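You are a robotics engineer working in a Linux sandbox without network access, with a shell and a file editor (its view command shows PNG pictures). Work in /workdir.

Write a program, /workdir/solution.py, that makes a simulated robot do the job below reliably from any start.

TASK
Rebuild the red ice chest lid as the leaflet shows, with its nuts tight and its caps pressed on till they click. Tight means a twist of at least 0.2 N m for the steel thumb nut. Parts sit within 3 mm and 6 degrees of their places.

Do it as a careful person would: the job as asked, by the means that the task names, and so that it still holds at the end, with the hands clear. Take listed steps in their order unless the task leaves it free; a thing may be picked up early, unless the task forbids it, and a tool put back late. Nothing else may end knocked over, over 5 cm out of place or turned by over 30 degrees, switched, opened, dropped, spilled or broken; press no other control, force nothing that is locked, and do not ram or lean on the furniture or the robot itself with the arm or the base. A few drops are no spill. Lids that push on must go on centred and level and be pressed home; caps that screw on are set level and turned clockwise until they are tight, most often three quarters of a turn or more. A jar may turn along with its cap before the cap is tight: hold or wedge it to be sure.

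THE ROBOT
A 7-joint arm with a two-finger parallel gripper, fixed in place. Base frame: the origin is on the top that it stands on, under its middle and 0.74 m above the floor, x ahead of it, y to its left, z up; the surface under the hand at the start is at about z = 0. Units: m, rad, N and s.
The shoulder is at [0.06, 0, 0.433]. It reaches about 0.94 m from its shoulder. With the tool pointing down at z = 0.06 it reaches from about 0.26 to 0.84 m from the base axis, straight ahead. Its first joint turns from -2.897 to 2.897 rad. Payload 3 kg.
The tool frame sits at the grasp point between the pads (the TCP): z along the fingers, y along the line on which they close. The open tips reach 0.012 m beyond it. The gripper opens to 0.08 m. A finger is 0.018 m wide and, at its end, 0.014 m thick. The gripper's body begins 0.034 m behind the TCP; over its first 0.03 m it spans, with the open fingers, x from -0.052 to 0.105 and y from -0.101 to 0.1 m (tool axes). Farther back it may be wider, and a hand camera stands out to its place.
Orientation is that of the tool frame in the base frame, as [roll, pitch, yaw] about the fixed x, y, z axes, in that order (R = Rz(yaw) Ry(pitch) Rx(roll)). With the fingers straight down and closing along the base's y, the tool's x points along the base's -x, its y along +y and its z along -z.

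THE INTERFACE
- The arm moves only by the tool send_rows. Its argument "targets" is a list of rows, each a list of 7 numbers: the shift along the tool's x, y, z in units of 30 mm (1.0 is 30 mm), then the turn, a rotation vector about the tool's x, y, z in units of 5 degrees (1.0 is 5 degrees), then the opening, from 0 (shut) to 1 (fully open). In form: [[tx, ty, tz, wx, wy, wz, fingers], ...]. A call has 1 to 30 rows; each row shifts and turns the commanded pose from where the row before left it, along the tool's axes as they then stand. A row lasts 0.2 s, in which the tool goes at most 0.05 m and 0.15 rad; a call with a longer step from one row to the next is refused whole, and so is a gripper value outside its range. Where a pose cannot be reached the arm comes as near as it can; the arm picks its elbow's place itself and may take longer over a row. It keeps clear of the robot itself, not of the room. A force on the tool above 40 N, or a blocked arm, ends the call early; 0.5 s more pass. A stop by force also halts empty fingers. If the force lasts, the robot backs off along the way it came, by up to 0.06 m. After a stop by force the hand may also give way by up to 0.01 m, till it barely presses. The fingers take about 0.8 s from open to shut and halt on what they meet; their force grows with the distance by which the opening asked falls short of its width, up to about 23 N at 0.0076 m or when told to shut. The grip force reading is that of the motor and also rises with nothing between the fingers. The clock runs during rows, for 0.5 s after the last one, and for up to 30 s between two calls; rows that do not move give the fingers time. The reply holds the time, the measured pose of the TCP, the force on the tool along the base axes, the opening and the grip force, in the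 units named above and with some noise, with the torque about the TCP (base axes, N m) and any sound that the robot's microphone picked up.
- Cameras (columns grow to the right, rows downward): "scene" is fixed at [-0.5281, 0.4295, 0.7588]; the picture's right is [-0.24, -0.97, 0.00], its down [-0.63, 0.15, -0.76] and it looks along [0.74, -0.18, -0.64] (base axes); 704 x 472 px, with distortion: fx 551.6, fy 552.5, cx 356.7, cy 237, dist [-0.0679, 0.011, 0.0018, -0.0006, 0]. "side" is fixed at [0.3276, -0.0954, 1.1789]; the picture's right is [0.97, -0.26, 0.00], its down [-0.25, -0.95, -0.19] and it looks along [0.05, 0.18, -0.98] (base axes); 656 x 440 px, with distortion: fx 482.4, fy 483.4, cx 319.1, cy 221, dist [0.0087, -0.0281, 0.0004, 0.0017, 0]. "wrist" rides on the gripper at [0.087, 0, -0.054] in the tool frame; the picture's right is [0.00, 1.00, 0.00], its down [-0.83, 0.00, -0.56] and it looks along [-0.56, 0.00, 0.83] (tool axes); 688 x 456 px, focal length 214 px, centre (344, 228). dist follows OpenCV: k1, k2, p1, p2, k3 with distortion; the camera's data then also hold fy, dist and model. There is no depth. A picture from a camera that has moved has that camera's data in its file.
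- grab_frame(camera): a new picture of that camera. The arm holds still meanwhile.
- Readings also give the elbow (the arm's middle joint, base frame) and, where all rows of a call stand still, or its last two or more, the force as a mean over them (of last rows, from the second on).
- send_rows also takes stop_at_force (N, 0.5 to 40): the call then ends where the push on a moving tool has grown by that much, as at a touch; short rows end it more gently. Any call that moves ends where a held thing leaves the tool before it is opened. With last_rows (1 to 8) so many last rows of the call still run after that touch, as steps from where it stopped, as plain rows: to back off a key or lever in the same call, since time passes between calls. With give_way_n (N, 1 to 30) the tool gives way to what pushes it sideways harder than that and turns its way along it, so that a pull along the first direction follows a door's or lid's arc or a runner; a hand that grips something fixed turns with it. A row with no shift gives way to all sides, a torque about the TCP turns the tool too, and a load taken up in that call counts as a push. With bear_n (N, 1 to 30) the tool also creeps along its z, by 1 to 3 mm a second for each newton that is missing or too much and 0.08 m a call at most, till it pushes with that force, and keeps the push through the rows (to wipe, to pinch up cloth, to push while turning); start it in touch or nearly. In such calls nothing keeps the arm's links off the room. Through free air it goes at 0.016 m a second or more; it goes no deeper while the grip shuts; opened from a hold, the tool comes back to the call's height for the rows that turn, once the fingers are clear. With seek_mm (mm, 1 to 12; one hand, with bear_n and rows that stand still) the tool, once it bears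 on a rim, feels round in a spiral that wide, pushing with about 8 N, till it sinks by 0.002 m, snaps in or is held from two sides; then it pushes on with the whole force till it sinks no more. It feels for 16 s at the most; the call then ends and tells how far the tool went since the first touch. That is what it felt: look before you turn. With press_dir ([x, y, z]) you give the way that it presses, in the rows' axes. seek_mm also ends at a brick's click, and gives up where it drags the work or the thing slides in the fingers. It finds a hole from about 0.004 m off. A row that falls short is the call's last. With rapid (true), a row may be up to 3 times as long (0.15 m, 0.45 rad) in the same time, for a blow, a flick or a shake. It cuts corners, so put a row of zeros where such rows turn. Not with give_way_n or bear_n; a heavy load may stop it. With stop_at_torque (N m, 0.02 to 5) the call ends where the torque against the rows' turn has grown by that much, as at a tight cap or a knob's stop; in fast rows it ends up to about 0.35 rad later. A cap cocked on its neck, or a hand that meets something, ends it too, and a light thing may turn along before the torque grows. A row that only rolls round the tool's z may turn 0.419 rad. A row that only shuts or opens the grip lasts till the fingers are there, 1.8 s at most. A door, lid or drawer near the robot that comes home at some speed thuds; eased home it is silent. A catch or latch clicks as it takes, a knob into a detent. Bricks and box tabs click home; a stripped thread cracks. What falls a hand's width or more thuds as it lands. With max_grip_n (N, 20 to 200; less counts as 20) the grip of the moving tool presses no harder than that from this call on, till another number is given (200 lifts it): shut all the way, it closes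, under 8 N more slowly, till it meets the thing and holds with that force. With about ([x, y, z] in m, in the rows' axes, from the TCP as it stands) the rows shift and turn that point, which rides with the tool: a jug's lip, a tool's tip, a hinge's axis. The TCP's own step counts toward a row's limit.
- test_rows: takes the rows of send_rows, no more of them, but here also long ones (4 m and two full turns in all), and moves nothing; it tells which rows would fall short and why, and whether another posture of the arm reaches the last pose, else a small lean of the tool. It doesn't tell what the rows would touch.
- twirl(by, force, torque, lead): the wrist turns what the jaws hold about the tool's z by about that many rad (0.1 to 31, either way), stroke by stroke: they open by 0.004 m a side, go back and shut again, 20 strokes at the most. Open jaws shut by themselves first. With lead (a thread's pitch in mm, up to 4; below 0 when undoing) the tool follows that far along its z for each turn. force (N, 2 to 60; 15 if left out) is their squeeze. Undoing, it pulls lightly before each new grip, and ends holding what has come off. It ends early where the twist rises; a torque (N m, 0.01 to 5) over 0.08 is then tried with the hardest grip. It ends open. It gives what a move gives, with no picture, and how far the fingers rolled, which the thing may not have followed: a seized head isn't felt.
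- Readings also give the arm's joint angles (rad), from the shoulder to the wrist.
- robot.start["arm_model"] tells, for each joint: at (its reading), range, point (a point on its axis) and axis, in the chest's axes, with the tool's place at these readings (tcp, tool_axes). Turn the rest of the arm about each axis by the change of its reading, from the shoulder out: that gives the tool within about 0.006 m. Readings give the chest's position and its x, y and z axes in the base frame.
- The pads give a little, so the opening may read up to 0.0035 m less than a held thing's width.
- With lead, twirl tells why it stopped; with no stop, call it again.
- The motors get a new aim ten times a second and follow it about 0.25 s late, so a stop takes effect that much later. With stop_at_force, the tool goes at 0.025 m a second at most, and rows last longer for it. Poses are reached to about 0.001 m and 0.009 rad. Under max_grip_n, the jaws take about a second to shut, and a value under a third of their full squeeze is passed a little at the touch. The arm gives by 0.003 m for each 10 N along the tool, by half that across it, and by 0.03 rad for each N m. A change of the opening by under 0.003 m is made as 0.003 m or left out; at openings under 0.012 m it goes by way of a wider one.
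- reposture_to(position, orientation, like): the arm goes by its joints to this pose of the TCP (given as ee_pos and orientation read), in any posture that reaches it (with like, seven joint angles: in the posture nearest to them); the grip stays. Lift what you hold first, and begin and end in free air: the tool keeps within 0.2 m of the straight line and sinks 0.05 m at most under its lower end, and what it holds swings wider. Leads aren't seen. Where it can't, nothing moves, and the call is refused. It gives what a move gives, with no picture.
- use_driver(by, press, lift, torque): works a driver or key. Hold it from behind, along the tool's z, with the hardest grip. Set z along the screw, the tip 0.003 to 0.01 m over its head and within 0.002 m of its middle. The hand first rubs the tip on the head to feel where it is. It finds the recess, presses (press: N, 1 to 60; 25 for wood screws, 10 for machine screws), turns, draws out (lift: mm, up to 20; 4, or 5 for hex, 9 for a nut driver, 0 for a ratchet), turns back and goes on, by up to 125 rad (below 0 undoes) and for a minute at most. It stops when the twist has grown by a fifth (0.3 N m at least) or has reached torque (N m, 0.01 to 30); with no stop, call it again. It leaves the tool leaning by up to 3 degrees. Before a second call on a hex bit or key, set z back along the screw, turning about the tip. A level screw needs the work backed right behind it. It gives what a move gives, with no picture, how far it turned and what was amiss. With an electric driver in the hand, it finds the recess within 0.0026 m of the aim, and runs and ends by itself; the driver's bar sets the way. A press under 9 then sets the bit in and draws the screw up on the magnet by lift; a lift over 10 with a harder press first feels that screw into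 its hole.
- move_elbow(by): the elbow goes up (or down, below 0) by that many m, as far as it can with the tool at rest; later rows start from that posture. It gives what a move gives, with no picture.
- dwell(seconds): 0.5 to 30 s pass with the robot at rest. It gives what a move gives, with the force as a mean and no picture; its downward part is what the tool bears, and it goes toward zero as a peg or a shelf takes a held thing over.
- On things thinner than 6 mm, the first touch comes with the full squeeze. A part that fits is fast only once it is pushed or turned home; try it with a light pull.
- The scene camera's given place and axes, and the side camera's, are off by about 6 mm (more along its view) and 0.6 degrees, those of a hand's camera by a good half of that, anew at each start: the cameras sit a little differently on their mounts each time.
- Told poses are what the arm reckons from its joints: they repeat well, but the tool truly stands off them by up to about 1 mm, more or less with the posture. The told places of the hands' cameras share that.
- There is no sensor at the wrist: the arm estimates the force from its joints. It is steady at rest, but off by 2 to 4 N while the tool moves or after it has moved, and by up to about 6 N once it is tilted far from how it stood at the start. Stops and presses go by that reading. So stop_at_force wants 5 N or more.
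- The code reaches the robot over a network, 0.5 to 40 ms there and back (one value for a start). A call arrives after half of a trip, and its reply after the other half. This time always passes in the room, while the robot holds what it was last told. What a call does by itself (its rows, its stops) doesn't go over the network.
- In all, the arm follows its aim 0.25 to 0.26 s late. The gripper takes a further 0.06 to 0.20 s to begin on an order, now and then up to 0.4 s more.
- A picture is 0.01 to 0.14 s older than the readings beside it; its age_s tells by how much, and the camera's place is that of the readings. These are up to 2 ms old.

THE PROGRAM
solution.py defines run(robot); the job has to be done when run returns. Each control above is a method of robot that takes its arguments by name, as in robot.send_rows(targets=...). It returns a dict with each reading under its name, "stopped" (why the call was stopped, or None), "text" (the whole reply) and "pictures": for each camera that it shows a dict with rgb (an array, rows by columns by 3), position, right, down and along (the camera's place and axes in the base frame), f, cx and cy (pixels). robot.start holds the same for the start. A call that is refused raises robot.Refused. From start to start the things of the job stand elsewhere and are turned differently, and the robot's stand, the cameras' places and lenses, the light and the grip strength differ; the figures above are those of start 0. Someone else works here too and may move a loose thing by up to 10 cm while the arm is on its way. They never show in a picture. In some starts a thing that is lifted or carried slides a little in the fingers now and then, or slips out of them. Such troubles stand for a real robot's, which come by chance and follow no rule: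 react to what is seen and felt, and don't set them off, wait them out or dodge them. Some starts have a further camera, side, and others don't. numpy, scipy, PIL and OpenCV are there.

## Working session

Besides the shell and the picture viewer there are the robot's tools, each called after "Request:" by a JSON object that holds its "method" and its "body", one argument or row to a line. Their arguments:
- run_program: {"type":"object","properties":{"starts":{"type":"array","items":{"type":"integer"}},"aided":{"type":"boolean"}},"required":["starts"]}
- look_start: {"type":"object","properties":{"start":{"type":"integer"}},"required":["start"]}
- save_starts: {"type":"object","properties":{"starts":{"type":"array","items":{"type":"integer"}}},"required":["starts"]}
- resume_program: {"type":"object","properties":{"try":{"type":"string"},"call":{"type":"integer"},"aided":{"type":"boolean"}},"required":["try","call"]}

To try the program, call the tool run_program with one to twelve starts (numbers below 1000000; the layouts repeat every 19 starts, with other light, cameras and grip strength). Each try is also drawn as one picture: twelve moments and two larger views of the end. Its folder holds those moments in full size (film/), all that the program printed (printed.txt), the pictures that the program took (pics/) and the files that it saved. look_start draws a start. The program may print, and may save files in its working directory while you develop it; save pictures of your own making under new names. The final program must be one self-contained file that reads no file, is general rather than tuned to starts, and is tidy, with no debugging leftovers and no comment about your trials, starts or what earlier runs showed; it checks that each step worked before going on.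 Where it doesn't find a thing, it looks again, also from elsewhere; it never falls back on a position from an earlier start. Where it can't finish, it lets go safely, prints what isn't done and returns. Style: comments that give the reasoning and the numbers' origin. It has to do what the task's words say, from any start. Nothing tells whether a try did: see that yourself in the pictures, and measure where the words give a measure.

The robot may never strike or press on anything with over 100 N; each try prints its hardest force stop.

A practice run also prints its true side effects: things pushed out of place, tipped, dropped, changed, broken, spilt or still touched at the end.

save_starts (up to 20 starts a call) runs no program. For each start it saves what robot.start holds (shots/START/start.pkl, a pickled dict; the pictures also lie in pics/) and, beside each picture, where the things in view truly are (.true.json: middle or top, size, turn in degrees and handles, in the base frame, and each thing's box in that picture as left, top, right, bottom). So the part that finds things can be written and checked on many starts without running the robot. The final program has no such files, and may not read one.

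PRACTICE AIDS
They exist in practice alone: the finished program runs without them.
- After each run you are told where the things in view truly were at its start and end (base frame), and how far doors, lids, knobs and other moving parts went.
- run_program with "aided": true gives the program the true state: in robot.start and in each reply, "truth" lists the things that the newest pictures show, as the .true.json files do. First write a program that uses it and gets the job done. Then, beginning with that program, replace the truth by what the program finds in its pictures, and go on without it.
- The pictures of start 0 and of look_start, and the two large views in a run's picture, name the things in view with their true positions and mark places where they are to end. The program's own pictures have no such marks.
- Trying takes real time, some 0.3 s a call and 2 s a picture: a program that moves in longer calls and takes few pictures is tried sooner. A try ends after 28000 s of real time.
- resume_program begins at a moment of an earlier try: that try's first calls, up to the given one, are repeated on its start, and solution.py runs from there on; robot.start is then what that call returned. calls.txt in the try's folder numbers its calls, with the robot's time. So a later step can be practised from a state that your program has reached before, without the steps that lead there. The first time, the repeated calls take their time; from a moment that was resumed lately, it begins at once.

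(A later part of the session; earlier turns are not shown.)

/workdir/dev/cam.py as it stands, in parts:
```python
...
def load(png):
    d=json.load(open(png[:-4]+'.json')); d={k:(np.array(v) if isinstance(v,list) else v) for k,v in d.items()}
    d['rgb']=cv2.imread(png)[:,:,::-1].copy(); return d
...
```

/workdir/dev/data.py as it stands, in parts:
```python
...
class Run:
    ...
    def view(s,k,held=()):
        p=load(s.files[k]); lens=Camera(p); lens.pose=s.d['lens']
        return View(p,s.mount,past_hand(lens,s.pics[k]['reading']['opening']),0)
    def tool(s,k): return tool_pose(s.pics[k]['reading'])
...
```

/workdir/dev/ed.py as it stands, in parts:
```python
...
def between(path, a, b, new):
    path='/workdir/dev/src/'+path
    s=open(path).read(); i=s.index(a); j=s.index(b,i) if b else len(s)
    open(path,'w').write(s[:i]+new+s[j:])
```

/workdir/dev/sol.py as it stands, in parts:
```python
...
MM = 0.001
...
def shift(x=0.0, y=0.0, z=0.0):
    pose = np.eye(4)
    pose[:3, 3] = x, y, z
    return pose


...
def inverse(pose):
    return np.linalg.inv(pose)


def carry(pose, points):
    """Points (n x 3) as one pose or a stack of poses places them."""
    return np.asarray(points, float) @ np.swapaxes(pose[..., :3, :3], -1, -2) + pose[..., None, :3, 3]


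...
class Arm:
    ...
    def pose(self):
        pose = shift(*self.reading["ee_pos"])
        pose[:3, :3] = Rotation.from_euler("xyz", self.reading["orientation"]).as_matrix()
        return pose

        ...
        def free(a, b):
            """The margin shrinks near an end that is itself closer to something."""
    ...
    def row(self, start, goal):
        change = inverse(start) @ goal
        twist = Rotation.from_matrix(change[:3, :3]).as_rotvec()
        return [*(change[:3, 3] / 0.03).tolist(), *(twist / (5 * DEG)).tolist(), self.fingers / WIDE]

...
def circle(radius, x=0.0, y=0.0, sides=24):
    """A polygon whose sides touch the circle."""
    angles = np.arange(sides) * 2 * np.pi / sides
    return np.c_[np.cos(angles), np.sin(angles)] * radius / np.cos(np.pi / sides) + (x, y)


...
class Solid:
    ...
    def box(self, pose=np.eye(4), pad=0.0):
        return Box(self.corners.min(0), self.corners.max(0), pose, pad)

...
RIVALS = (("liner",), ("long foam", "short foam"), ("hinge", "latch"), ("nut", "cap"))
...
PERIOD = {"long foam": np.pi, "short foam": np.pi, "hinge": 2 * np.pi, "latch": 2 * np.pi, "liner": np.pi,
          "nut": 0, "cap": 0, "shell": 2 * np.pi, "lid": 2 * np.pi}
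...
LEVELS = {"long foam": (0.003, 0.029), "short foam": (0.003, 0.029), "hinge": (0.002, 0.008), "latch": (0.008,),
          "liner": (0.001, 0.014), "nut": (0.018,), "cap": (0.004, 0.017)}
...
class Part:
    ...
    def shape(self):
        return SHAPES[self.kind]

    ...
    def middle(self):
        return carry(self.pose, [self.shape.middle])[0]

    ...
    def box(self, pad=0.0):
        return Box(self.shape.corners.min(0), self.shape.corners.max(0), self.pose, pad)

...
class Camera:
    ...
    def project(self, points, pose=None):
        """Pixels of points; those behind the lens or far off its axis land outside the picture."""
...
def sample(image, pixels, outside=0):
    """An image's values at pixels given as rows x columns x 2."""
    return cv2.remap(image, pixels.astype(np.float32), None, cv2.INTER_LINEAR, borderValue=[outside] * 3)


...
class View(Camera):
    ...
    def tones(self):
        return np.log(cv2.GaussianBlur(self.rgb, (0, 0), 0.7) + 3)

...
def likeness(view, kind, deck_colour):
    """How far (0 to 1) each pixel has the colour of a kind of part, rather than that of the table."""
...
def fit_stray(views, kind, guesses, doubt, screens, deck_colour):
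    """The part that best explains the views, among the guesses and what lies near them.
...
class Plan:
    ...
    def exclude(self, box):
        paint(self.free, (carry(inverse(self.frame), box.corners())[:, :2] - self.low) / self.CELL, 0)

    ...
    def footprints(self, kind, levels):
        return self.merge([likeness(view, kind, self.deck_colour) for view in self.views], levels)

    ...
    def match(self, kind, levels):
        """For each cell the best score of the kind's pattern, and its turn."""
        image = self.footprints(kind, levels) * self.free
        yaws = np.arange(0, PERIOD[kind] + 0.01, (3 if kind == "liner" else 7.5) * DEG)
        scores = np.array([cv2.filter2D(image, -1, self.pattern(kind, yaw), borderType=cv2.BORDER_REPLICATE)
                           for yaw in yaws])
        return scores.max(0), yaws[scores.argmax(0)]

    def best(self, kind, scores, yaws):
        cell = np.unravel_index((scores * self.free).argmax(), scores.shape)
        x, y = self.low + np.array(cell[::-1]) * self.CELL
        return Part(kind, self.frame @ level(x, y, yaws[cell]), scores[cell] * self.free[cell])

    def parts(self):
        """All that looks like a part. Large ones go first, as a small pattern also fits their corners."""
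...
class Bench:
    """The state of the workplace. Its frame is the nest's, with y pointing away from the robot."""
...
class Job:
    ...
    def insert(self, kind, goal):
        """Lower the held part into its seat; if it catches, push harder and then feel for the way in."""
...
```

```bash
cd /workdir/dev/src; cat 40_vision.py
```

```text
# ---------------------------------------------------------------------------
# Seeing: pictures, and the fit of a shape's edges to them.
# ---------------------------------------------------------------------------

class Camera:
    """A lens at a pose whose axes are the picture's right, its down and the line of sight."""

    def __init__(self, picture):
        self.pose = shift(*picture["position"])
        axes = np.stack([picture["right"], picture["down"], picture["along"]], 1)
        self.pose[:3, :3] = Rotation.from_matrix(axes).as_matrix()
        self.focal = np.array([picture["f"], picture.get("fy", picture["f"])], float)
        self.centre = np.array([picture["cx"], picture["cy"]], float)
        self.dist = np.array(picture.get("dist", np.zeros(5)), float)
        self.size = np.array(picture["rgb"].shape[1::-1])

    @property
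    def eye(self):
        return self.pose[:3, 3]

    def project(self, points, pose=None):
        """Pixels of points; those behind the lens or far off its axis land outside the picture."""
        pose = self.pose if pose is None else pose
        local = (points - pose[:3, 3]) @ pose[:3, :3]
        flat = local[..., :2] / np.maximum(local[..., 2:], 1e-4)
        if self.dist.any():
            (k1, k2, p1, p2, k3), x, y = self.dist, flat[..., 0], flat[..., 1]
            r2 = np.minimum(x * x + y * y, 4.0)
            radial = 1 + r2 * (k1 + r2 * (k2 + r2 * k3))
            flat = np.stack([x * radial + 2 * p1 * x * y + p2 * (r2 + 2 * x * x),
                             y * radial + 2 * p2 * x * y + p1 * (r2 + 2 * y * y)], -1)
        return np.clip(flat * self.focal + self.centre, -3000, 3000)

    def meets(self, pixels, z):
        """Where the pixels' rays meet the level z; far away if they point upward."""
        flat = cv2.undistortPoints(((pixels - self.centre) / self.focal).reshape(-1, 1, 2), np.eye(3), self.dist)
        rays = np.c_[flat[:, 0], np.ones(len(flat))].reshape(*pixels.shape[:-1], 3) @ self.pose[:3, :3].T
        return self.eye + rays * (z - self.eye[2]) / np.minimum(rays[..., 2:], -1e-3)


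def sample(image, pixels, outside=0):
    """An image's values at pixels given as rows x columns x 2."""
    return cv2.remap(image, pixels.astype(np.float32), None, cv2.INTER_LINEAR, borderValue=[outside] * 3)


def paint(mask, pixels, value):
    """Fill the convex hull of the pixels, to a sixteenth of a pixel."""
    cv2.fillConvexPoly(mask, cv2.convexHull(np.rint(pixels * 16).astype(np.int32)), value, shift=4)


def past_hand(camera, opening):
    """The mask of pixels that look past the hand; `camera` stands in the tool frame.

    The outlines are those of the fingers and of the body's lower edge, 2 mm larger all round.
    """
    mask = np.ones(camera.size[::-1], np.uint8)
    for side in (-1, 1):
        pad = lattice((-11, 11), (-2, 16), (14, -8))
        root = np.vstack([pad[pad[:, 2] < 0], lattice((-14, 14), (0, 30), (-36,))])
        for corners in (pad, root):
            paint(mask, camera.project((corners * MM + (0, opening / 2, 0)) * (1, side, 1)), 0)
    mask[int(camera.project(np.array([22 * MM, 0, -32 * MM]))[1]):] = 0
    return mask


class View(Camera):
    """A picture with its camera. `clear` marks the pixels that may be used, `screens` what is held.

    `doubt` is how far off it may show a place: 6 mm and 0.6 degrees at a metre, if uncalibrated.
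    """

    def __init__(self, picture, mount=np.eye(4), clear=None, doubt=0.017, screens=()):
        super().__init__(picture)
        self.told, self.doubt, self.screens = self.pose, doubt, screens
        self.pose = self.told @ mount
        self.tool = self.posture = None   # of the arm, where it took the picture on purpose
        self.rgb = picture["rgb"].astype(np.float32)
        self.clear = np.ones(self.rgb.shape[:2], np.uint8) if clear is None else clear

    def shows(self, points, boxes=(), border=3):
        """Whether each point is in the picture, neither behind the hand nor behind a box."""
        clear = cv2.erode(self.clear, np.ones((2 * border + 1,) * 2, np.uint8), borderValue=0)
        shown = sample(clear, self.project(points)[None])[0] > 0
        for box in (*boxes, *self.screens):
            shown &= ~box.hides(self.eye, points)
        return shown

    def table_mask(self, screens):
        """The usable pixels whose rays reach the table's level without meeting a box."""
        columns, rows = np.meshgrid(*[np.arange(2, size, 4) for size in self.size])
        ground = self.meets(np.stack([columns, rows], -1), 0)
        hidden = np.any([box.hides(self.eye, ground) for box in (*screens, *self.screens)], 0).astype(np.uint8)
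        return self.clear * (cv2.resize(hidden * 255, tuple(self.size.tolist())) < 40)

    @cached_property
    def tones(self):
        return np.log(cv2.GaussianBlur(self.rgb, (0, 0), 0.7) + 3)

    @property
    def redness(self):
        """About 0.7 on the wooden table, lit or shaded, and 0.1 on the parts."""
        return self.tones[..., 0] - self.tones[..., 1]

    @property
    def blueness(self):
        return self.tones[..., 2] - self.tones[..., 0]


class EdgeFit:
    """Moves a pose until the edges of a shape lie on edges in the pictures.

    `edges(view, pose)` gives rows of (point, tangent, outward normal) in the thing's own frame.
    `spread` tells for each of the six ways to move (about `pivot`) how far off the pose may be.
    With `bright`, the thing is known to be brighter than what lies outward of its edges.
    """

    STEP = 0.25  # pixels between the samples across an edge

    def __init__(self, views, edges, pose, spread, bright=False, pivot=None):
        self.views, self.edges, self.bright = views, edges, bright
        self.free = np.flatnonzero(spread)
        self.spread = np.array(spread, float)[self.free]
        self.pivot = pose if pivot is None else pivot
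        self.rest = inverse(self.pivot) @ pose
        self.change = np.zeros(len(self.free))   # in units of the spread
        self.support, self.count, self.matches = 0.0, 0, []
        self.doubt = self.spread.copy()
        self.search()
        for _ in range(3):
            self.refine()
        self.pose = self.moved(self.change)

    def moved(self, change):
        six = np.zeros(6)
        six[self.free] = change * self.spread
        return self.pivot @ nudge(six) @ self.rest

    def linearise(self, view):
        """Edge points, their pixels and normals there, and how the free moves shift them."""
        pose = self.moved(self.change)
        rows = self.edges(view, pose)
        points = rows[:, 0]
        pixels = view.project(carry(pose, points))
        along, outward = (view.project(carry(pose, points + rows[:, k] * 0.2 * MM)) - pixels for k in (1, 2))
        normals = unit(along[:, ::-1] * (1, -1))
        normals *= np.where((normals * outward).sum(1) < 0, -1, 1)[:, None]
        shifts = [((view.project(carry(self.moved(self.change + 0.01 * way), points)) - pixels) * normals).sum(1)
                  for way in np.eye(len(self.free))]
        return points, pixels, normals, np.stack(shifts, 1) / 0.01

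    def strengths(self, view, pixels, normals, reach):
        """How clear an edge is (0 to 1) at each offset, up to `reach` pixels, along each normal."""
        offsets = np.arange(-reach - 2, reach + 2.01, self.STEP)
        line = pixels[:, None] + offsets[:, None] * normals[:, None]
        along = (normals[:, ::-1] * (1, -1))[:, None]
        profile = sum(sample(view.rgb, line + k * along) for k in (-1.5, -0.5, 0.5, 1.5)) / 4
        slope = gaussian_filter1d(profile, 0.6 / self.STEP, axis=1, order=1) / self.STEP
        slope = np.maximum(-slope[..., 1], 0) * 1.7 if self.bright else np.linalg.norm(slope, axis=-1)
        cut = int(2 / self.STEP)
        # Grain and wood texture give 2 to 4 grey levels a pixel, a part's outline 10 and more.
        return (slope / (slope + 10))[:, cut:-cut]

    def search(self):
        """Try a grid over the three freest moves, so that the fit starts on the right edges."""
        found = [(view, *self.linearise(view)[1:]) for view in self.views]
        found = [item for item in found if len(item[1])]
        if not found:
            return
        effect = np.percentile(np.abs(np.vstack([item[3] for item in found])), 90, axis=0)
        counts = np.where(effect >= np.sort(effect)[-3:][0], np.clip(np.ceil(effect), 1, 10), 0).astype(int)
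        grid = lattice(*[np.arange(-count, count + 1) / max(count, 1) for count in counts])
        blur = max(0.5, (effect / np.maximum(counts, 1))[counts > 0].max() / 2)
        score = np.zeros(len(grid))
        for view, pixels, normals, shifts in found:
            reach = int(min(effect.sum() + 3, 60))
            strength = gaussian_filter1d(self.strengths(view, pixels, normals, reach), blur / self.STEP, axis=1)
            index = np.rint((grid @ shifts.T + reach) / self.STEP).astype(int).clip(0, strength.shape[1] - 1)
            score += strength[np.arange(len(pixels)), index].sum(1)
        self.change = grid[np.argmax(score * (1 - 0.02 * (grid ** 2).sum(1)))]

    def refine(self, reach=2):
        """Match each point with the clearest edge near it and solve for the least robust error."""
        self.matches, parts = [], []
        for view in self.views:
            points, pixels, normals, shifts = self.linearise(view)
            if not len(points):
                continue
            strength = self.strengths(view, pixels, normals, reach)
            peak, rows = strength[:, 1:-1].argmax(1) + 1, np.arange(len(points))
            before, best, after = (strength[rows, peak + k] for k in (-1, 0, 1))
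            weight = np.where((best >= before) & (best >= after) & (best > 0.2), best, 0)
            between = np.clip(0.5 * (before - after) / np.minimum(before - 2 * best + after, -1e-9), -1, 1)
            offsets = (peak + between) * self.STEP - reach
            parts.append((shifts, offsets, weight))
            good = weight > 0
            self.matches.append((view, points[good], (pixels + offsets[:, None] * normals)[good], normals[good]))
        if not parts:
            self.support, self.count = 0.0, 0
            return
        shifts, offsets, weight = (np.concatenate(column) for column in zip(*parts))
        step = np.zeros(len(self.free))
        for _ in range(6):
            trust = weight / (1 + ((offsets - shifts @ step) / 0.6) ** 2)
            normal = shifts.T @ (shifts * trust[:, None]) + np.eye(len(step))
            step = np.linalg.solve(normal, shifts.T @ (trust * offsets) - self.change)
        self.change = self.change + step
        self.doubt = np.sqrt(np.diag(np.linalg.inv(normal))) * self.spread
        self.count = int(((weight > 0) & (np.abs(offsets - shifts @ step) < 0.8)).sum())
        self.support = self.count / len(offsets)


def calibrate(matches, mount, shell):
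    """The hand camera's true place on its mount, and the shell's pose, from matched edges.

    Views from several sides part the two; the deck's known height fixes the scale.
    """
    def errors(x):
        moved, pose = nudge(x[:6] * MM), shell @ level(*x[6:] * MM)
        misses = [((view.project(carry(pose, points), view.told @ moved) - pixels) * normals).sum(1)
                  for view, points, pixels, normals in matches]
        return np.concatenate(misses + [x[:3] / 8, x[3:6] / 12])  # twice the mount's stated errors

    first = np.r_[mount[:3, 3], Rotation.from_matrix(mount[:3, :3]).as_rotvec(), 0, 0, 0] / MM
    x = least_squares(errors, first, loss="soft_l1", f_scale=0.3, diff_step=None, max_nfev=25).x
    return nudge(x[:6] * MM), shell @ level(*x[6:] * MM)


def contrast(image):
    """Local contrast, clipped so that no one bright thing outweighs a pattern."""
    return np.clip(image - cv2.GaussianBlur(image, (0, 0), 5), -0.15, 0.15)


def shell_guesses(views, cell=4 * MM):
    """Likely poses of the shell, the best first: its pale deck and darker pockets seen from above."""
    xs = np.arange(-0.9, 0.9, cell)
    ground = np.stack([*np.meshgrid(xs, xs), np.full((len(xs),) * 2, DECK)], -1)
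    maps = []
    for view in views:
        pixels = view.project(ground)
        seen = cv2.erode(sample(view.clear, pixels), np.ones((9, 9), np.uint8))
        maps.append(contrast(np.log(sample(view.rgb, pixels)[..., 1] + 4)) * seen)
    u, v = np.meshgrid(*[np.arange(-0.2, 0.2 + cell / 2, cell)] * 2)
    found = []
    for yaw in np.arange(0, 180, 3) * DEG:
        x, y = np.abs(u * np.cos(yaw) + v * np.sin(yaw)), np.abs(v * np.cos(yaw) - u * np.sin(yaw))
        pattern = ((x < SHELL_SIZE[0]) & (y < SHELL_SIZE[1])).astype(np.float32)
        for middle, length in POCKETS:
            pattern[(np.abs(x - middle) < POCKET_WIDTH / 2) & (y < length / 2)] = 0.6
        pattern = contrast(pattern)
        score = sum(np.maximum(cv2.filter2D(image, -1, pattern), 0) for image in maps) / (pattern ** 2).sum()
        for _ in range(3):
            _, best, _, (column, row) = cv2.minMaxLoc(score)
            found.append((best, level(xs[column], xs[row], yaw)))
            cv2.circle(score, (column, row), 12, 0, -1)
    guesses = []
    for _, pose in sorted(found, key=lambda item: -item[0]):
        if all(apart(pose, other) > 0.05 for other in guesses):
            guesses.append(pose)
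    return guesses
```

```bash
cd /workdir/dev; cat > t_plan.py <<'EOF'
"""Rebuild the first survey's plan of a run and draw it."""
import sys,re; sys.path.insert(0,'/workdir/dev')
from data import *
def first_survey(name):
    R=Run(name); n=0
    for line in open(R.dir+'/log.txt'):
        if 'grab_frame pic' in line: n=int(line.split()[-1])+1
        if line.startswith('# listed'): break
    s=R.d['end']; b=Bench(); b.frame,b.nest,b.leaflet,b.bounds=(s[x] for x in ('frame','nest','leaflet','bounds')); b.shell=b.nest
    b.wood=np.unpackbits(s['wood']).reshape(len(b.LINE),-1).astype(bool)
    V=[R.view(k) for k in range(n)]
    for k,v in enumerate(V): v.tool=R.tool(k)
    return R,b,V
if __name__=='__main__':
    out=[]
    for name in sys.argv[1:]:
        R,b,V=first_survey(name)
        plan=b.plan(V,R.deck); im=plan.footprints('cap',LEVELS['cap']); im2=plan.footprints('nut',LEVELS['nut'])
        w=sum(share*np.min([sample(mask,v.project(plan.ground+(0,0,z))) for z in LEVELS['cap']],0) for v,mask,share in zip(V,plan.masks,plan.weights))
        img=np.hstack([im,im2,np.clip(w/40,0,1)])[::-1]
        out.append(cv2.resize((img*255).astype(np.uint8),(1500,int(1500*img.shape[0]/img.shape[1]))))
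        print(name,len(V),b.bounds,[(p.kind,p.pose[:2,3].round(3).tolist(),round(float(p.merit),2)) for p in plan.parts() if not PERIOD[p.kind]])
    cv2.imwrite('/workdir/dev/plan.png',np.vstack(out))
EOF
OMP_NUM_THREADS=1 python3 t_plan.py 025_start107 025_start98; cat /workdir/runs/025_start107/printed.txt | head -20; ls /workdir/runs/025_start107
```

```text
025_start107 14 [np.float64(0.6200000000000013), np.float64(-0.37999999999999956), np.float64(0.4350000000000013)] [('nut', [0.637, 0.406], 0.8), ('nut', [0.402, 0.004], 0.79), ('nut', [0.429, 0.404], 0.72), ('cap', [0.44, 0.234], 0.68), ('cap', [0.507, 0.179], 0.65), ('cap', [0.569, 0.343], 0.62), ('cap', [-0.155, 0.383], 0.55), ('nut', [0.181, 0.122], 0.43)]
025_start98 15 [np.float64(0.6250000000000012), np.float64(-0.37499999999999956), np.float64(0.4350000000000013)] [('nut', [0.317, 0.396], 0.84), ('cap', [0.279, 0.479], 0.81), ('nut', [0.253, 0.351], 0.8), ('cap', [0.355, 0.166], 0.7), ('cap', [0.303, 0.071], 0.55), ('cap', [-0.351, 0.378], 0.45)]
the cap is not where it was seen; trying again
no nut can be reached; trying again
the fingers closed to 0 mm on the cap; trying again
no cap can be reached; trying again
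no cap can be reached; trying again
no cap can be reached; trying again
no cap can be reached; trying again
no cap can be reached; trying again
no cap can be reached; trying again
no cap can be reached; trying again
Stopped, because no cap can be reached. Not done: cap.
calls.txt
film
film.png
log.txt
pics
printed.txt
solution.py
state.pkl
```

View /workdir/dev/plan.png

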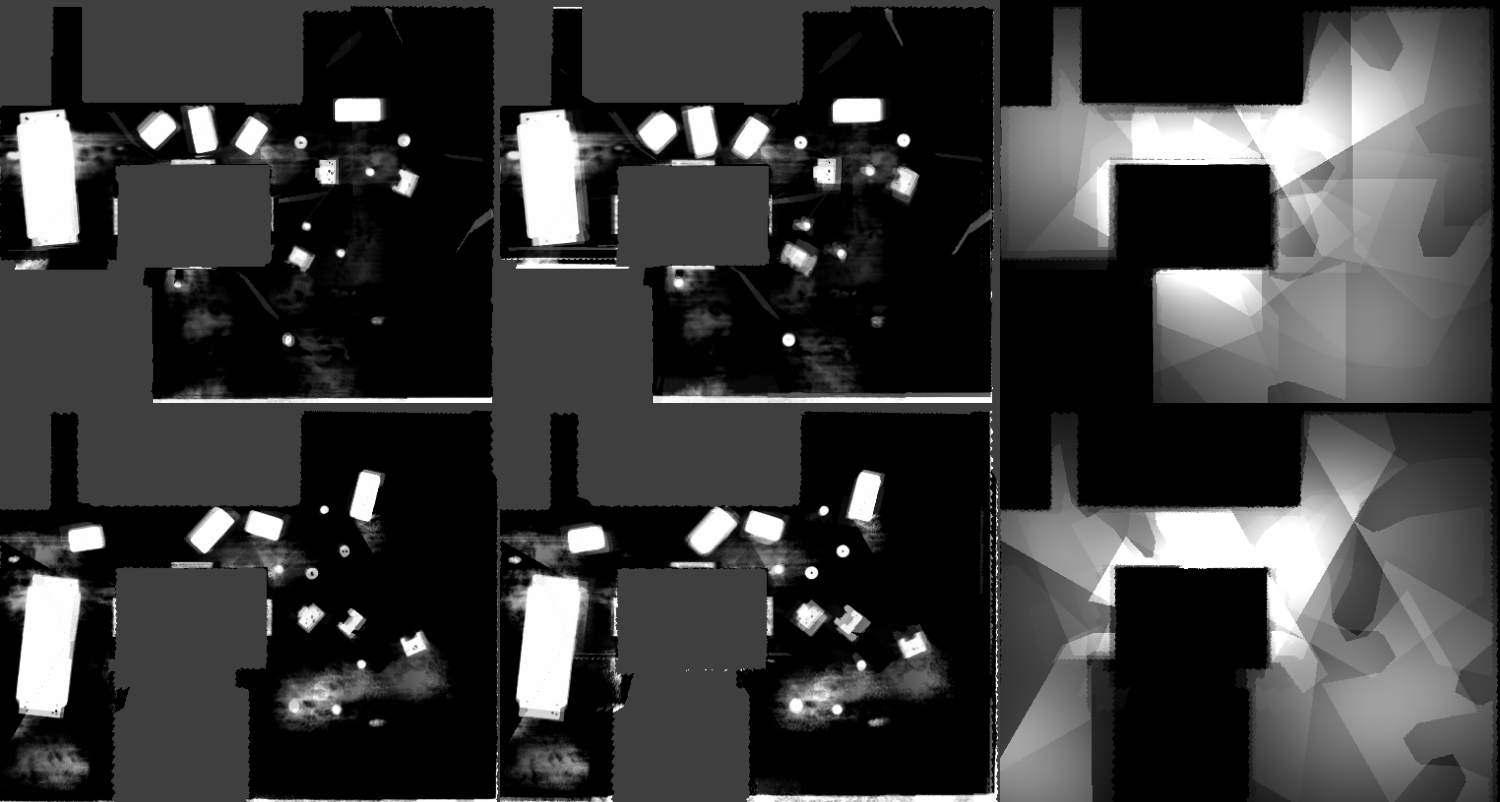

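```bash
cd /workdir/dev; cat > t_gloss.py <<'EOF'
from t_plan import *
R,b,V=first_survey(sys.argv[1]); print(R.deck)
rows=[]
for k in map(int,sys.argv[2:]):
    v=V[k]; rgb=cv2.GaussianBlur(v.rgb,(0,0),0.7)
    a=likeness(v,'cap',R.deck); d=rgb[...,0]-rgb[...,1]*R.deck[0]/R.deck[1]
    print(k,np.percentile(d[(a==0)&(v.clear>0)],[5,25,50,75,95]))
    g=lambda x:np.repeat(np.clip(x,0,1)[...,None]*255,3,2)
    rows.append(np.hstack([v.rgb,g(a),g(d/50)]))
cv2.imwrite('plan.png',cv2.resize(np.vstack(rows)[...,::-1].astype(np.uint8),None,fx=0.75,fy=0.75))
EOF
OMP_NUM_THREADS=1 python3 t_gloss.py 025_start98 9 10 11 12; ls /workdir/runs | tr '\n' ' ' | cut -c1-3000
```

```text
[138.03 124.52 104.  ]
9 [17.28 27.06 35.6  42.29 50.21]
10 [ 9.9  18.63 29.15 35.05 43.55]
11 [19.34 26.25 32.69 36.72 41.86]
12 [11.54 20.51 24.96 33.88 44.69]
002_start17 003_start17 004_start17 005_start17 006_start7 007_start1 008_start17 008_start3 009_start3 010_start19 010_start20 010_start21 010_start22 010_start24 010_start25 010_start26 010_start27 011_start17 012_start17 013_start17 014_start17 015_start17 016_start29 017_start29 017_start38 017_start39 017_start40 017_start42 017_start46 017_start49 017_start56 018_start46 019_start46 020_start58 020_start64 021_start1 021_start12 021_start13 021_start2 021_start4 021_start7 021_start9 022_start1 022_start10 022_start11 022_start12 022_start13 022_start15 022_start2 022_start3 022_start5 022_start6 022_start7 022_start9 023_start2 023_start3 023_start9 024_start76 024_start77 024_start80 024_start81 024_start82 024_start83 024_start84 024_start86 024_start88 024_start89 024_start91 024_start92 025_start100 025_start104 025_start106 025_start107 025_start108 025_start109 025_start111 025_start112 025_start113 025_start95 025_start97 025_start98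 
```

View /workdir/dev/plan.png

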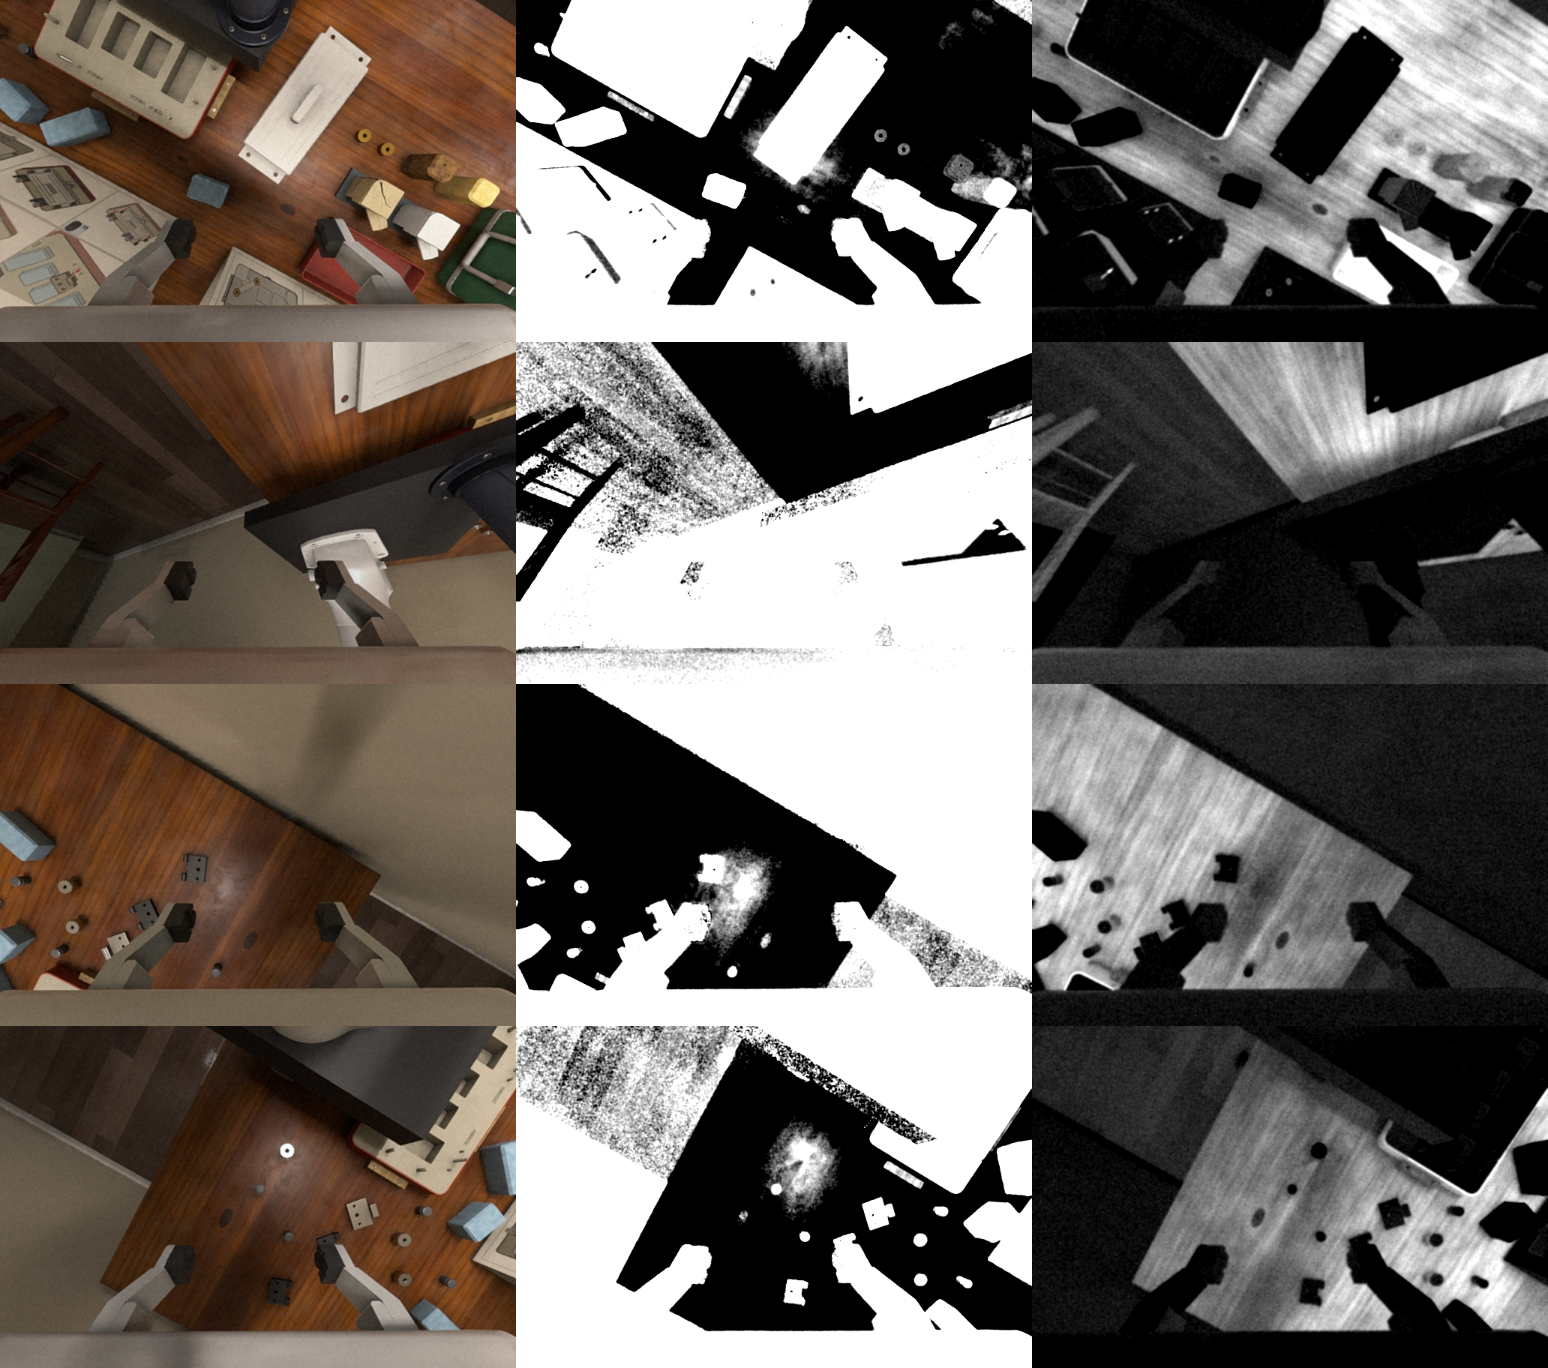

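```bash
cd /workdir/dev; cat > t_bench_plan.py <<'EOF'
from t_plan import *
import json,os,sol
def layout_truth(n):
    T={}
    for f in glob.glob(f'/workdir/shots/{n}/**/*.true.json',recursive=True):
        d=json.load(open(f)); d=d if isinstance(d,list) else d.get('things',d)
        for t in d:
            if t['name'] in KIND: T[(t['name'],tuple(np.round(t['centre'][:2],2)))]=t
    return list(T.values())
if __name__=='__main__':
    print([len(layout_truth(n)) for n in range(19)])
EOF
python3 t_bench_plan.py; ls /workdir/shots/3 /workdir/shots/3/pics; for r in /workdir/runs/02[1-5]*; do test -f $r/state.pkl && echo -n "$(basename $r):$(ls $r/pics | wc -l) "; done
```

```text
[15, 15, 15, 15, 15, 15, 15, 15, 15, 15, 15, 15, 15, 15, 15, 15, 15, 15, 15]
/workdir/shots/3:
pics
start.pkl

/workdir/shots/3/pics:
000_scene.json
000_scene.png
000_scene.true.json
000_side.json
000_side.png
000_side.true.json
000_wrist.json
000_wrist.png
000_wrist.true.json
022_start1:328 022_start10:200 022_start11:332 022_start12:248 022_start13:368 022_start15:320 022_start2:256 022_start3:104 022_start5:98 022_start6:328 022_start7:484 022_start9:292 023_start2:330 023_start3:372 023_start9:218 024_start76:1128 024_start77:218 024_start80:250 024_start81:302 024_start82:408 024_start83:370 024_start84:176 024_start86:190 024_start88:1086 024_start89:190 024_start91:254 024_start92:1228 025_start100:450 025_start104:226 025_start106:174 025_start107:358 025_start108:210 025_start109:184 025_start111:228 025_start112:202 025_start113:208 025_start95:214 025_start97:200 025_start98:684 
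```

```bash
cd /workdir/dev; cat >> t_bench_plan.py <<'EOF'
    import importlib
    old=sol.likeness
    def make(lo,hi):
        def new(view,kind,deck):
            a=old(view,kind,deck)
            if 'foam' in kind: return a
            rgb=np.exp(view.tones); d=rgb[...,0]-rgb[...,1]*deck[0]/deck[1]
            wood=d[(a==0)&(view.clear>0)]
            m=np.median(wood) if len(wood) else 30
            return np.minimum(a,np.clip((hi-d/m)/(hi-lo),0,1)).astype(np.float32)
        return new
    variants={'old':old,'.2-.45':make(.2,.45),'.3-.6':make(.3,.6)}
    def parts(plan,thr=0.25):
        found=[]
        for rivals in RIVALS:
            matches={kind:plan.match(kind,LEVELS[kind]) for kind in rivals}
            while True:
                part=max((plan.best(kind,*matches[kind]) for kind in rivals),key=lambda p:p.merit)
                if part.merit<(0.42 if PERIOD[part.kind] else thr): break
                found.append(part); plan.exclude(part.box(3*MM))
        return found
    for name in sys.argv[1:]:
        n=int(name.split('start')[1])%19; T=layout_truth(n)
        R,b,V=first_survey(name); plan=b.plan(V,R.deck); free=plan.free.copy(); row=[]
        for label,f in variants.items():
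            sol.likeness=f; plan.free=free.copy(); P=parts(plan); small=[];big=[];wrong=0;used=set()
            for t in T:
                near=[p for p in P if np.linalg.norm(p.middle[:2]-t['centre'][:2])<0.012]
                m=near[0].merit if near else 0
                if near: used.add(id(near[0])); wrong+=near[0].kind!=KIND[t['name']]
                (big if PERIOD[KIND[t['name']]] else small).append(m)
            false=max([p.merit for p in P if id(p) not in used],default=0)
            row.append(f"{label}: small {min(small):.2f} big {min(big):.2f} wrong {wrong} false {false:.2f}")
        print(name.ljust(13),' | '.join(row),flush=True)
EOF
L=$(cd ../runs; ls -d 02[345]_*); (echo $L | tr ' ' '\n' | awk 'NR%2==0' | OMP_NUM_THREADS=1 xargs python3 t_bench_plan.py > /tmp/a.txt 2>&1 &  echo $L | tr ' ' '\n' | awk 'NR%2==1' | OMP_NUM_THREADS=1 xargs python3 t_bench_plan.py > /tmp/b.txt 2>&1; wait); cat /tmp/a.txt /tmp/b.txt | sort
```

```text
023_start2    old: small 0.61 big 0.67 wrong 0 false 0.43 | .2-.45: small 0.62 big 0.71 wrong 0 false 0.38 | .3-.6: small 0.64 big 0.69 wrong 0 false 0.42
023_start3    old: small 0.45 big 0.65 wrong 0 false 0.36 | .2-.45: small 0.72 big 0.75 wrong 0 false 0.36 | .3-.6: small 0.57 big 0.70 wrong 0 false 0.36
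023_start9    old: small 0.55 big 0.62 wrong 0 false 0.50 | .2-.45: small 0.55 big 0.72 wrong 0 false 0.50 | .3-.6: small 0.57 big 0.65 wrong 0 false 0.56
024_start76   old: small 0.68 big 0.65 wrong 0 false 0.45 | .2-.45: small 0.64 big 0.78 wrong 0 false 0.44 | .3-.6: small 0.67 big 0.73 wrong 0 false 0.50
024_start77   old: small 0.67 big 0.70 wrong 0 false 0.61 | .2-.45: small 0.63 big 0.80 wrong 0 false 0.52 | .3-.6: small 0.66 big 0.79 wrong 0 false 0.63
024_start80   old: small 0.46 big 0.56 wrong 0 false 0.47 | .2-.45: small 0.58 big 0.65 wrong 0 false 0.45 | .3-.6: small 0.56 big 0.61 wrong 0 false 0.46
024_start81   old: small 0.67 big 0.56 wrong 0 false 0.42 | .2-.45: small 0.63 big 0.67 wrong 0 false 0.37 | .3-.6: small 0.64 big 0.67 wrong 0 false 0.42
024_start82   old: small 0.54 big 0.69 wrong 0 false 0.46 | .2-.45: small 0.66 big 0.78 wrong 0 false 0.46 | .3-.6: small 0.68 big 0.74 wrong 0 false 0.46
024_start83   old: small 0.58 big 0.72 wrong 1 false 0.46 | .2-.45: small 0.63 big 0.73 wrong 1 false 0.36 | .3-.6: small 0.60 big 0.72 wrong 1 false 0.45
024_start84   old: small 0.66 big 0.68 wrong 0 false 0.63 | .2-.45: small 0.61 big 0.76 wrong 0 false 0.52 | .3-.6: small 0.66 big 0.73 wrong 0 false 0.63
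024_start86   old: small 0.58 big 0.68 wrong 0 false 0.57 | .2-.45: small 0.59 big 0.74 wrong 0 false 0.51 | .3-.6: small 0.61 big 0.72 wrong 0 false 0.59
024_start88   old: small 0.59 big 0.68 wrong 1 false 0.55 | .2-.45: small 0.57 big 0.72 wrong 1 false 0.70 | .3-.6: small 0.59 big 0.71 wrong 1 false 0.78
024_start89   old: small 0.54 big 0.66 wrong 0 false 0.40 | .2-.45: small 0.53 big 0.67 wrong 0 false 0.40 | .3-.6: small 0.55 big 0.67 wrong 0 false 0.40
024_start91   old: small 0.69 big 0.66 wrong 0 false 0.41 | .2-.45: small 0.72 big 0.75 wrong 0 false 0.41 | .3-.6: small 0.73 big 0.73 wrong 0 false 0.41
024_start92   old: small 0.71 big 0.51 wrong 1 false 0.49 | .2-.45: small 0.74 big 0.71 wrong 0 false 0.46 | .3-.6: small 0.75 big 0.57 wrong 1 false 0.55
025_start100  old: small 0.73 big 0.55 wrong 0 false 0.45 | .2-.45: small 0.72 big 0.77 wrong 0 false 0.38 | .3-.6: small 0.74 big 0.70 wrong 0 false 0.45
025_start104  old: small 0.72 big 0.65 wrong 0 false 0.43 | .2-.45: small 0.69 big 0.74 wrong 0 false 0.51 | .3-.6: small 0.71 big 0.68 wrong 0 false 0.57
025_start106  old: small 0.64 big 0.60 wrong 0 false 0.39 | .2-.45: small 0.60 big 0.76 wrong 0 false 0.38 | .3-.6: small 0.63 big 0.65 wrong 0 false 0.40
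025_start107  old: small 0.43 big 0.69 wrong 1 false 0.55 | .2-.45: small 0.53 big 0.70 wrong 1 false 0.55 | .3-.6: small 0.48 big 0.70 wrong 1 false 0.63
025_start108  old: small 0.68 big 0.72 wrong 0 false 0.45 | .2-.45: small 0.66 big 0.75 wrong 0 false 0.37 | .3-.6: small 0.68 big 0.75 wrong 0 false 0.45
025_start109  old: small 0.65 big 0.68 wrong 0 false 0.35 | .2-.45: small 0.61 big 0.78 wrong 0 false 0.37 | .3-.6: small 0.64 big 0.74 wrong 0 false 0.36
025_start111  old: small 0.70 big 0.73 wrong 0 false 0.43 | .2-.45: small 0.66 big 0.78 wrong 0 false 0.41 | .3-.6: small 0.69 big 0.76 wrong 0 false 0.45
025_start112  old: small 0.60 big 0.72 wrong 0 false 0.54 | .2-.45: small 0.58 big 0.76 wrong 0 false 0.55 | .3-.6: small 0.60 big 0.76 wrong 0 false 0.54
025_start113  old: small 0.53 big 0.60 wrong 1 false 0.37 | .2-.45: small 0.53 big 0.75 wrong 0 false 0.35 | .3-.6: small 0.54 big 0.68 wrong 1 false 0.43
025_start95   old: small 0.52 big 0.72 wrong 0 false 0.46 | .2-.45: small 0.54 big 0.76 wrong 0 false 0.33 | .3-.6: small 0.55 big 0.75 wrong 0 false 0.49
025_start97   old: small 0.62 big 0.71 wrong 0 false 0.54 | .2-.45: small 0.60 big 0.76 wrong 0 false 0.41 | .3-.6: small 0.62 big 0.75 wrong 0 false 0.55
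025_start98   old: small 0.33 big 0.69 wrong 0 false 0.45 | .2-.45: small 0.69 big 0.79 wrong 0 false 0.38 | .3-.6: small 0.59 big 0.73 wrong 0 false 0.45
[15, 15, 15, 15, 15, 15, 15, 15, 15, 15, 15, 15, 15, 15, 15, 15, 15, 15, 15]
[15, 15, 15, 15, 15, 15, 15, 15, 15, 15, 15, 15, 15, 15, 15, 15, 15, 15, 15]
```

```bash
cd /workdir/dev; python3 - <<'EOF'
s=open('t_bench_plan.py').read()
s=s.replace("variants={'old':old,'.2-.45':make(.2,.45),'.3-.6':make(.3,.6)}","variants={'.2-.45':make(.2,.45),'.12-.35':make(.12,.35)}")
s=s.replace("""false {false:.2f}")""","""false {[(p.kind[0],(inverse(b.frame)@p.pose)[:2,3].round(2).tolist(),round(float(p.merit),2)) for p in P if id(p) not in used and p.merit>0.42]}")""")
open('t_bench_plan.py','w').write(s)
EOF
L=$(cd ../runs; ls -d 02[345]_*); (echo $L | tr ' ' '\n' | awk 'NR%2==0' | OMP_NUM_THREADS=1 xargs python3 t_bench_plan.py > /tmp/a.txt 2>&1 &  echo $L | tr ' ' '\n' | awk 'NR%2==1' | OMP_NUM_THREADS=1 xargs python3 t_bench_plan.py > /tmp/b.txt 2>&1; wait); cat /tmp/a.txt /tmp/b.txt | sort
```

```text
023_start2    .2-.45: small 0.62 big 0.71 wrong 0 false [] | .12-.35: small 0.59 big 0.71 wrong 0 false []
023_start3    .2-.45: small 0.72 big 0.75 wrong 0 false [] | .12-.35: small 0.75 big 0.76 wrong 0 false []
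023_start9    .2-.45: small 0.55 big 0.72 wrong 0 false [('c', [-0.36, 0.12], 0.5)] | .12-.35: small 0.52 big 0.69 wrong 0 false []
024_start76   .2-.45: small 0.64 big 0.78 wrong 0 false [('c', [-0.37, 0.12], 0.44)] | .12-.35: small 0.61 big 0.76 wrong 0 false [('n', [0.22, -0.37], 0.42)]
024_start77   .2-.45: small 0.63 big 0.80 wrong 0 false [('c', [-0.36, 0.12], 0.52)] | .12-.35: small 0.59 big 0.77 wrong 0 false []
024_start80   .2-.45: small 0.58 big 0.65 wrong 0 false [('c', [-0.09, 0.2], 0.45)] | .12-.35: small 0.57 big 0.65 wrong 0 false [('h', [0.25, -0.4], 0.44), ('c', [-0.09, 0.2], 0.43)]
024_start81   .2-.45: small 0.63 big 0.67 wrong 0 false [] | .12-.35: small 0.60 big 0.67 wrong 0 false []
024_start82   .2-.45: small 0.66 big 0.78 wrong 0 false [('n', [-0.08, -0.37], 0.46)] | .12-.35: small 0.64 big 0.72 wrong 0 false [('n', [-0.08, -0.37], 0.46)]
024_start83   .2-.45: small 0.63 big 0.73 wrong 1 false [] | .12-.35: small 0.64 big 0.72 wrong 1 false []
024_start84   .2-.45: small 0.61 big 0.76 wrong 0 false [('n', [-0.24, 0.43], 0.52), ('c', [0.62, 0.44], 0.44), ('n', [0.24, 0.42], 0.44)] | .12-.35: small 0.56 big 0.76 wrong 0 false [('n', [-0.24, 0.43], 0.51)]
024_start86   .2-.45: small 0.59 big 0.74 wrong 0 false [('c', [0.37, -0.21], 0.51)] | .12-.35: small 0.57 big 0.74 wrong 0 false []
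024_start88   .2-.45: small 0.57 big 0.72 wrong 1 false [('h', [-0.32, -0.12], 0.47), ('c', [-0.36, 0.12], 0.7)] | .12-.35: small 0.55 big 0.71 wrong 1 false [('c', [-0.36, 0.12], 0.51)]
024_start89   .2-.45: small 0.53 big 0.67 wrong 0 false [] | .12-.35: small 0.51 big 0.67 wrong 0 false []
024_start91   .2-.45: small 0.72 big 0.75 wrong 0 false [] | .12-.35: small 0.68 big 0.74 wrong 0 false []
024_start92   .2-.45: small 0.74 big 0.71 wrong 0 false [('c', [-0.37, 0.12], 0.46)] | .12-.35: small 0.71 big 0.76 wrong 0 false []
025_start100  .2-.45: small 0.72 big 0.77 wrong 0 false [] | .12-.35: small 0.69 big 0.78 wrong 0 false []
025_start104  .2-.45: small 0.69 big 0.74 wrong 0 false [('c', [-0.37, 0.12], 0.51)] | .12-.35: small 0.66 big 0.76 wrong 0 false []
025_start106  .2-.45: small 0.60 big 0.76 wrong 0 false [] | .12-.35: small 0.56 big 0.75 wrong 0 false []
025_start107  .2-.45: small 0.53 big 0.70 wrong 1 false [('c', [-0.37, 0.12], 0.55)] | .12-.35: small 0.53 big 0.70 wrong 1 false []
025_start108  .2-.45: small 0.66 big 0.75 wrong 0 false [] | .12-.35: small 0.63 big 0.74 wrong 0 false []
025_start109  .2-.45: small 0.61 big 0.78 wrong 0 false [] | .12-.35: small 0.58 big 0.77 wrong 0 false []
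025_start111  .2-.45: small 0.66 big 0.78 wrong 0 false [] | .12-.35: small 0.62 big 0.69 wrong 0 false []
025_start112  .2-.45: small 0.58 big 0.76 wrong 0 false [('h', [0.64, 0.37], 0.44), ('n', [0.63, 0.33], 0.55)] | .12-.35: small 0.55 big 0.75 wrong 0 false [('n', [0.63, 0.38], 0.45)]
025_start113  .2-.45: small 0.53 big 0.75 wrong 0 false [] | .12-.35: small 0.51 big 0.74 wrong 0 false []
025_start95   .2-.45: small 0.54 big 0.76 wrong 0 false [] | .12-.35: small 0.52 big 0.75 wrong 0 false []
025_start97   .2-.45: small 0.60 big 0.76 wrong 0 false [] | .12-.35: small 0.58 big 0.76 wrong 0 false []
025_start98   .2-.45: small 0.69 big 0.79 wrong 0 false [] | .12-.35: small 0.70 big 0.79 wrong 0 false []
[15, 15, 15, 15, 15, 15, 15, 15, 15, 15, 15, 15, 15, 15, 15, 15, 15, 15, 15]
[15, 15, 15, 15, 15, 15, 15, 15, 15, 15, 15, 15, 15, 15, 15, 15, 15, 15, 15]
```

```bash
cd /workdir/dev; python3 - <<'EOF'
from ed import *
between('45_finding.py','def likeness(','def fit_stray(','''def likeness(view, kind, deck_colour):
    """How far (0 to 1) each pixel has the colour of a kind of part, rather than that of the table."""
    red, green, blue = deck_colour
    if "foam" in kind:   # log(blue / red) lies 0.6 above the deck's on foam, and below it on wood
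        return np.clip((view.blueness - np.log(blue / red) - 0.1) / 0.2, 0, 1).astype(np.float32)
    # On wood log(red / green) lies about 0.6 above the deck's. Gloss and knots are paler, but unlike
    # the parts they keep over a third of the wood's surplus of red.
    pale = (np.log(red / green) + 0.28 - view.redness) / 0.16
    surplus = np.exp(view.tones[..., 0]) - np.exp(view.tones[..., 1]) * red / green
    wood = np.median(np.append(surplus[(pale < 0) & (view.clear > 0)], 30))
    return np.clip(np.minimum(pale, (0.38 - surplus / wood) / 0.24), 0, 1).astype(np.float32)


def colour_of_top(views, part, deck_colour):
    """How far the middle of a flat part's top has the part's colour, in the view that shows it best."""
    ring = carry(part.pose, np.c_[circle(6 * MM, sides=8), np.full(8, LEVELS[part.kind][-1])])
    return max(sample(likeness(view, part.kind, deck_colour), view.project(ring)[None]).mean() for view in views)


''')
EOF
bash build.sh dev/tail_log.py dev/tail_run.py 2>&1 | tail -3; cat build.sh; cat sol.py | head; cat > t_col.py <<'EOF'
from data import *
import re
for name in sys.argv[1:]:
    R=Run(name); frame=R.d['end']['frame']; pick=None; out=[]
    for line in open(R.dir+'/log.txt'):
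        if 'grab_frame pic' in line: k=int(line.split()[-1])
        if line.startswith('# pick'):
            m=re.match(r'# pick (.*) at \[(.*)\]',line); pick=(m[1],np.array(m[2].split(),float)*MM) if 'awry' not in line else None
        if line.startswith('# inspect') and pick:
            m=re.match(r'# inspect (\[.*\)\]) \[(.*)\]',line); fits=eval(m[1]); d=np.array(m[2].split(),float)*MM
            best=max(fits,key=lambda f:f[1]); p=carry(frame,[pick[1]])[0]+d
            c=colour_of_top([R.view(k)],Part(best[0],shift(*p)),R.deck)
            if c<0.8 or best[1]<0.6: out.append((best[0],best[1],round(float(c),2),(pick[1][:2]/MM).round().tolist()))
            pick=None
    print(name,out)
EOF
cd /workdir; bash dev/build.sh dev/tail_log.py dev/tail_run.py; cd dev; OMP_NUM_THREADS=1 python3 t_col.py $(cd ../runs; ls -d 02[45]_*)
```

```text
#!/bin/bash
# build.sh [tail.py ...] : concatenates the sources (and optional development tails) into solution.py
cd /workdir; cat dev/src/*.py > dev/sol.py; cat dev/sol.py "$@" > solution.py; python3 -c "import ast;ast.parse(open('solution.py').read())"
"""Rebuild the ice chest lid in the order of its leaflet."""
from contextlib import suppress
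from dataclasses import dataclass
from functools import cache, cached_property
from itertools import product

import cv2
import numpy as np
from scipy.ndimage import binary_erosion, binary_fill_holes, gaussian_filter1d
from scipy.optimize import least_squares
024_start76 []
024_start77 []
024_start80 [('hinge', 0.29, 1.0, [354.0, -56.0]), ('nut', 0.71, 0.75, [330.0, 50.0]), ('nut', 0.22, 0.0, [-88.0, 204.0])]
024_start81 []
024_start82 [('hinge', 0.1, 0.0, [300.0, 66.0])]
024_start83 [('hinge', 0.12, 0.0, [200.0, -82.0])]
024_start84 []
024_start86 []
024_start88 []
024_start89 []
024_start91 [('short foam', 0.19, 1.0, [-151.0, 148.0])]
024_start92 []
025_start100 []
025_start104 []
025_start106 []
025_start107 [('cap', 0.4, 0.23, [-366.0, 120.0]), ('cap', 0.46, 0.21, [-362.0, 120.0])]
025_start108 []
025_start109 []
025_start111 [('short foam', 0.29, 0.0, [38.0, 179.0])]
025_start112 []
025_start113 []
025_start95 [('long foam', 0.47, 0.0, [147.0, 181.0]), ('long foam', 0.21, 0.0, [147.0, 173.0])]
025_start97 [('cap', 0.25, 0.0, [408.0, 17.0])]
025_start98 []
```

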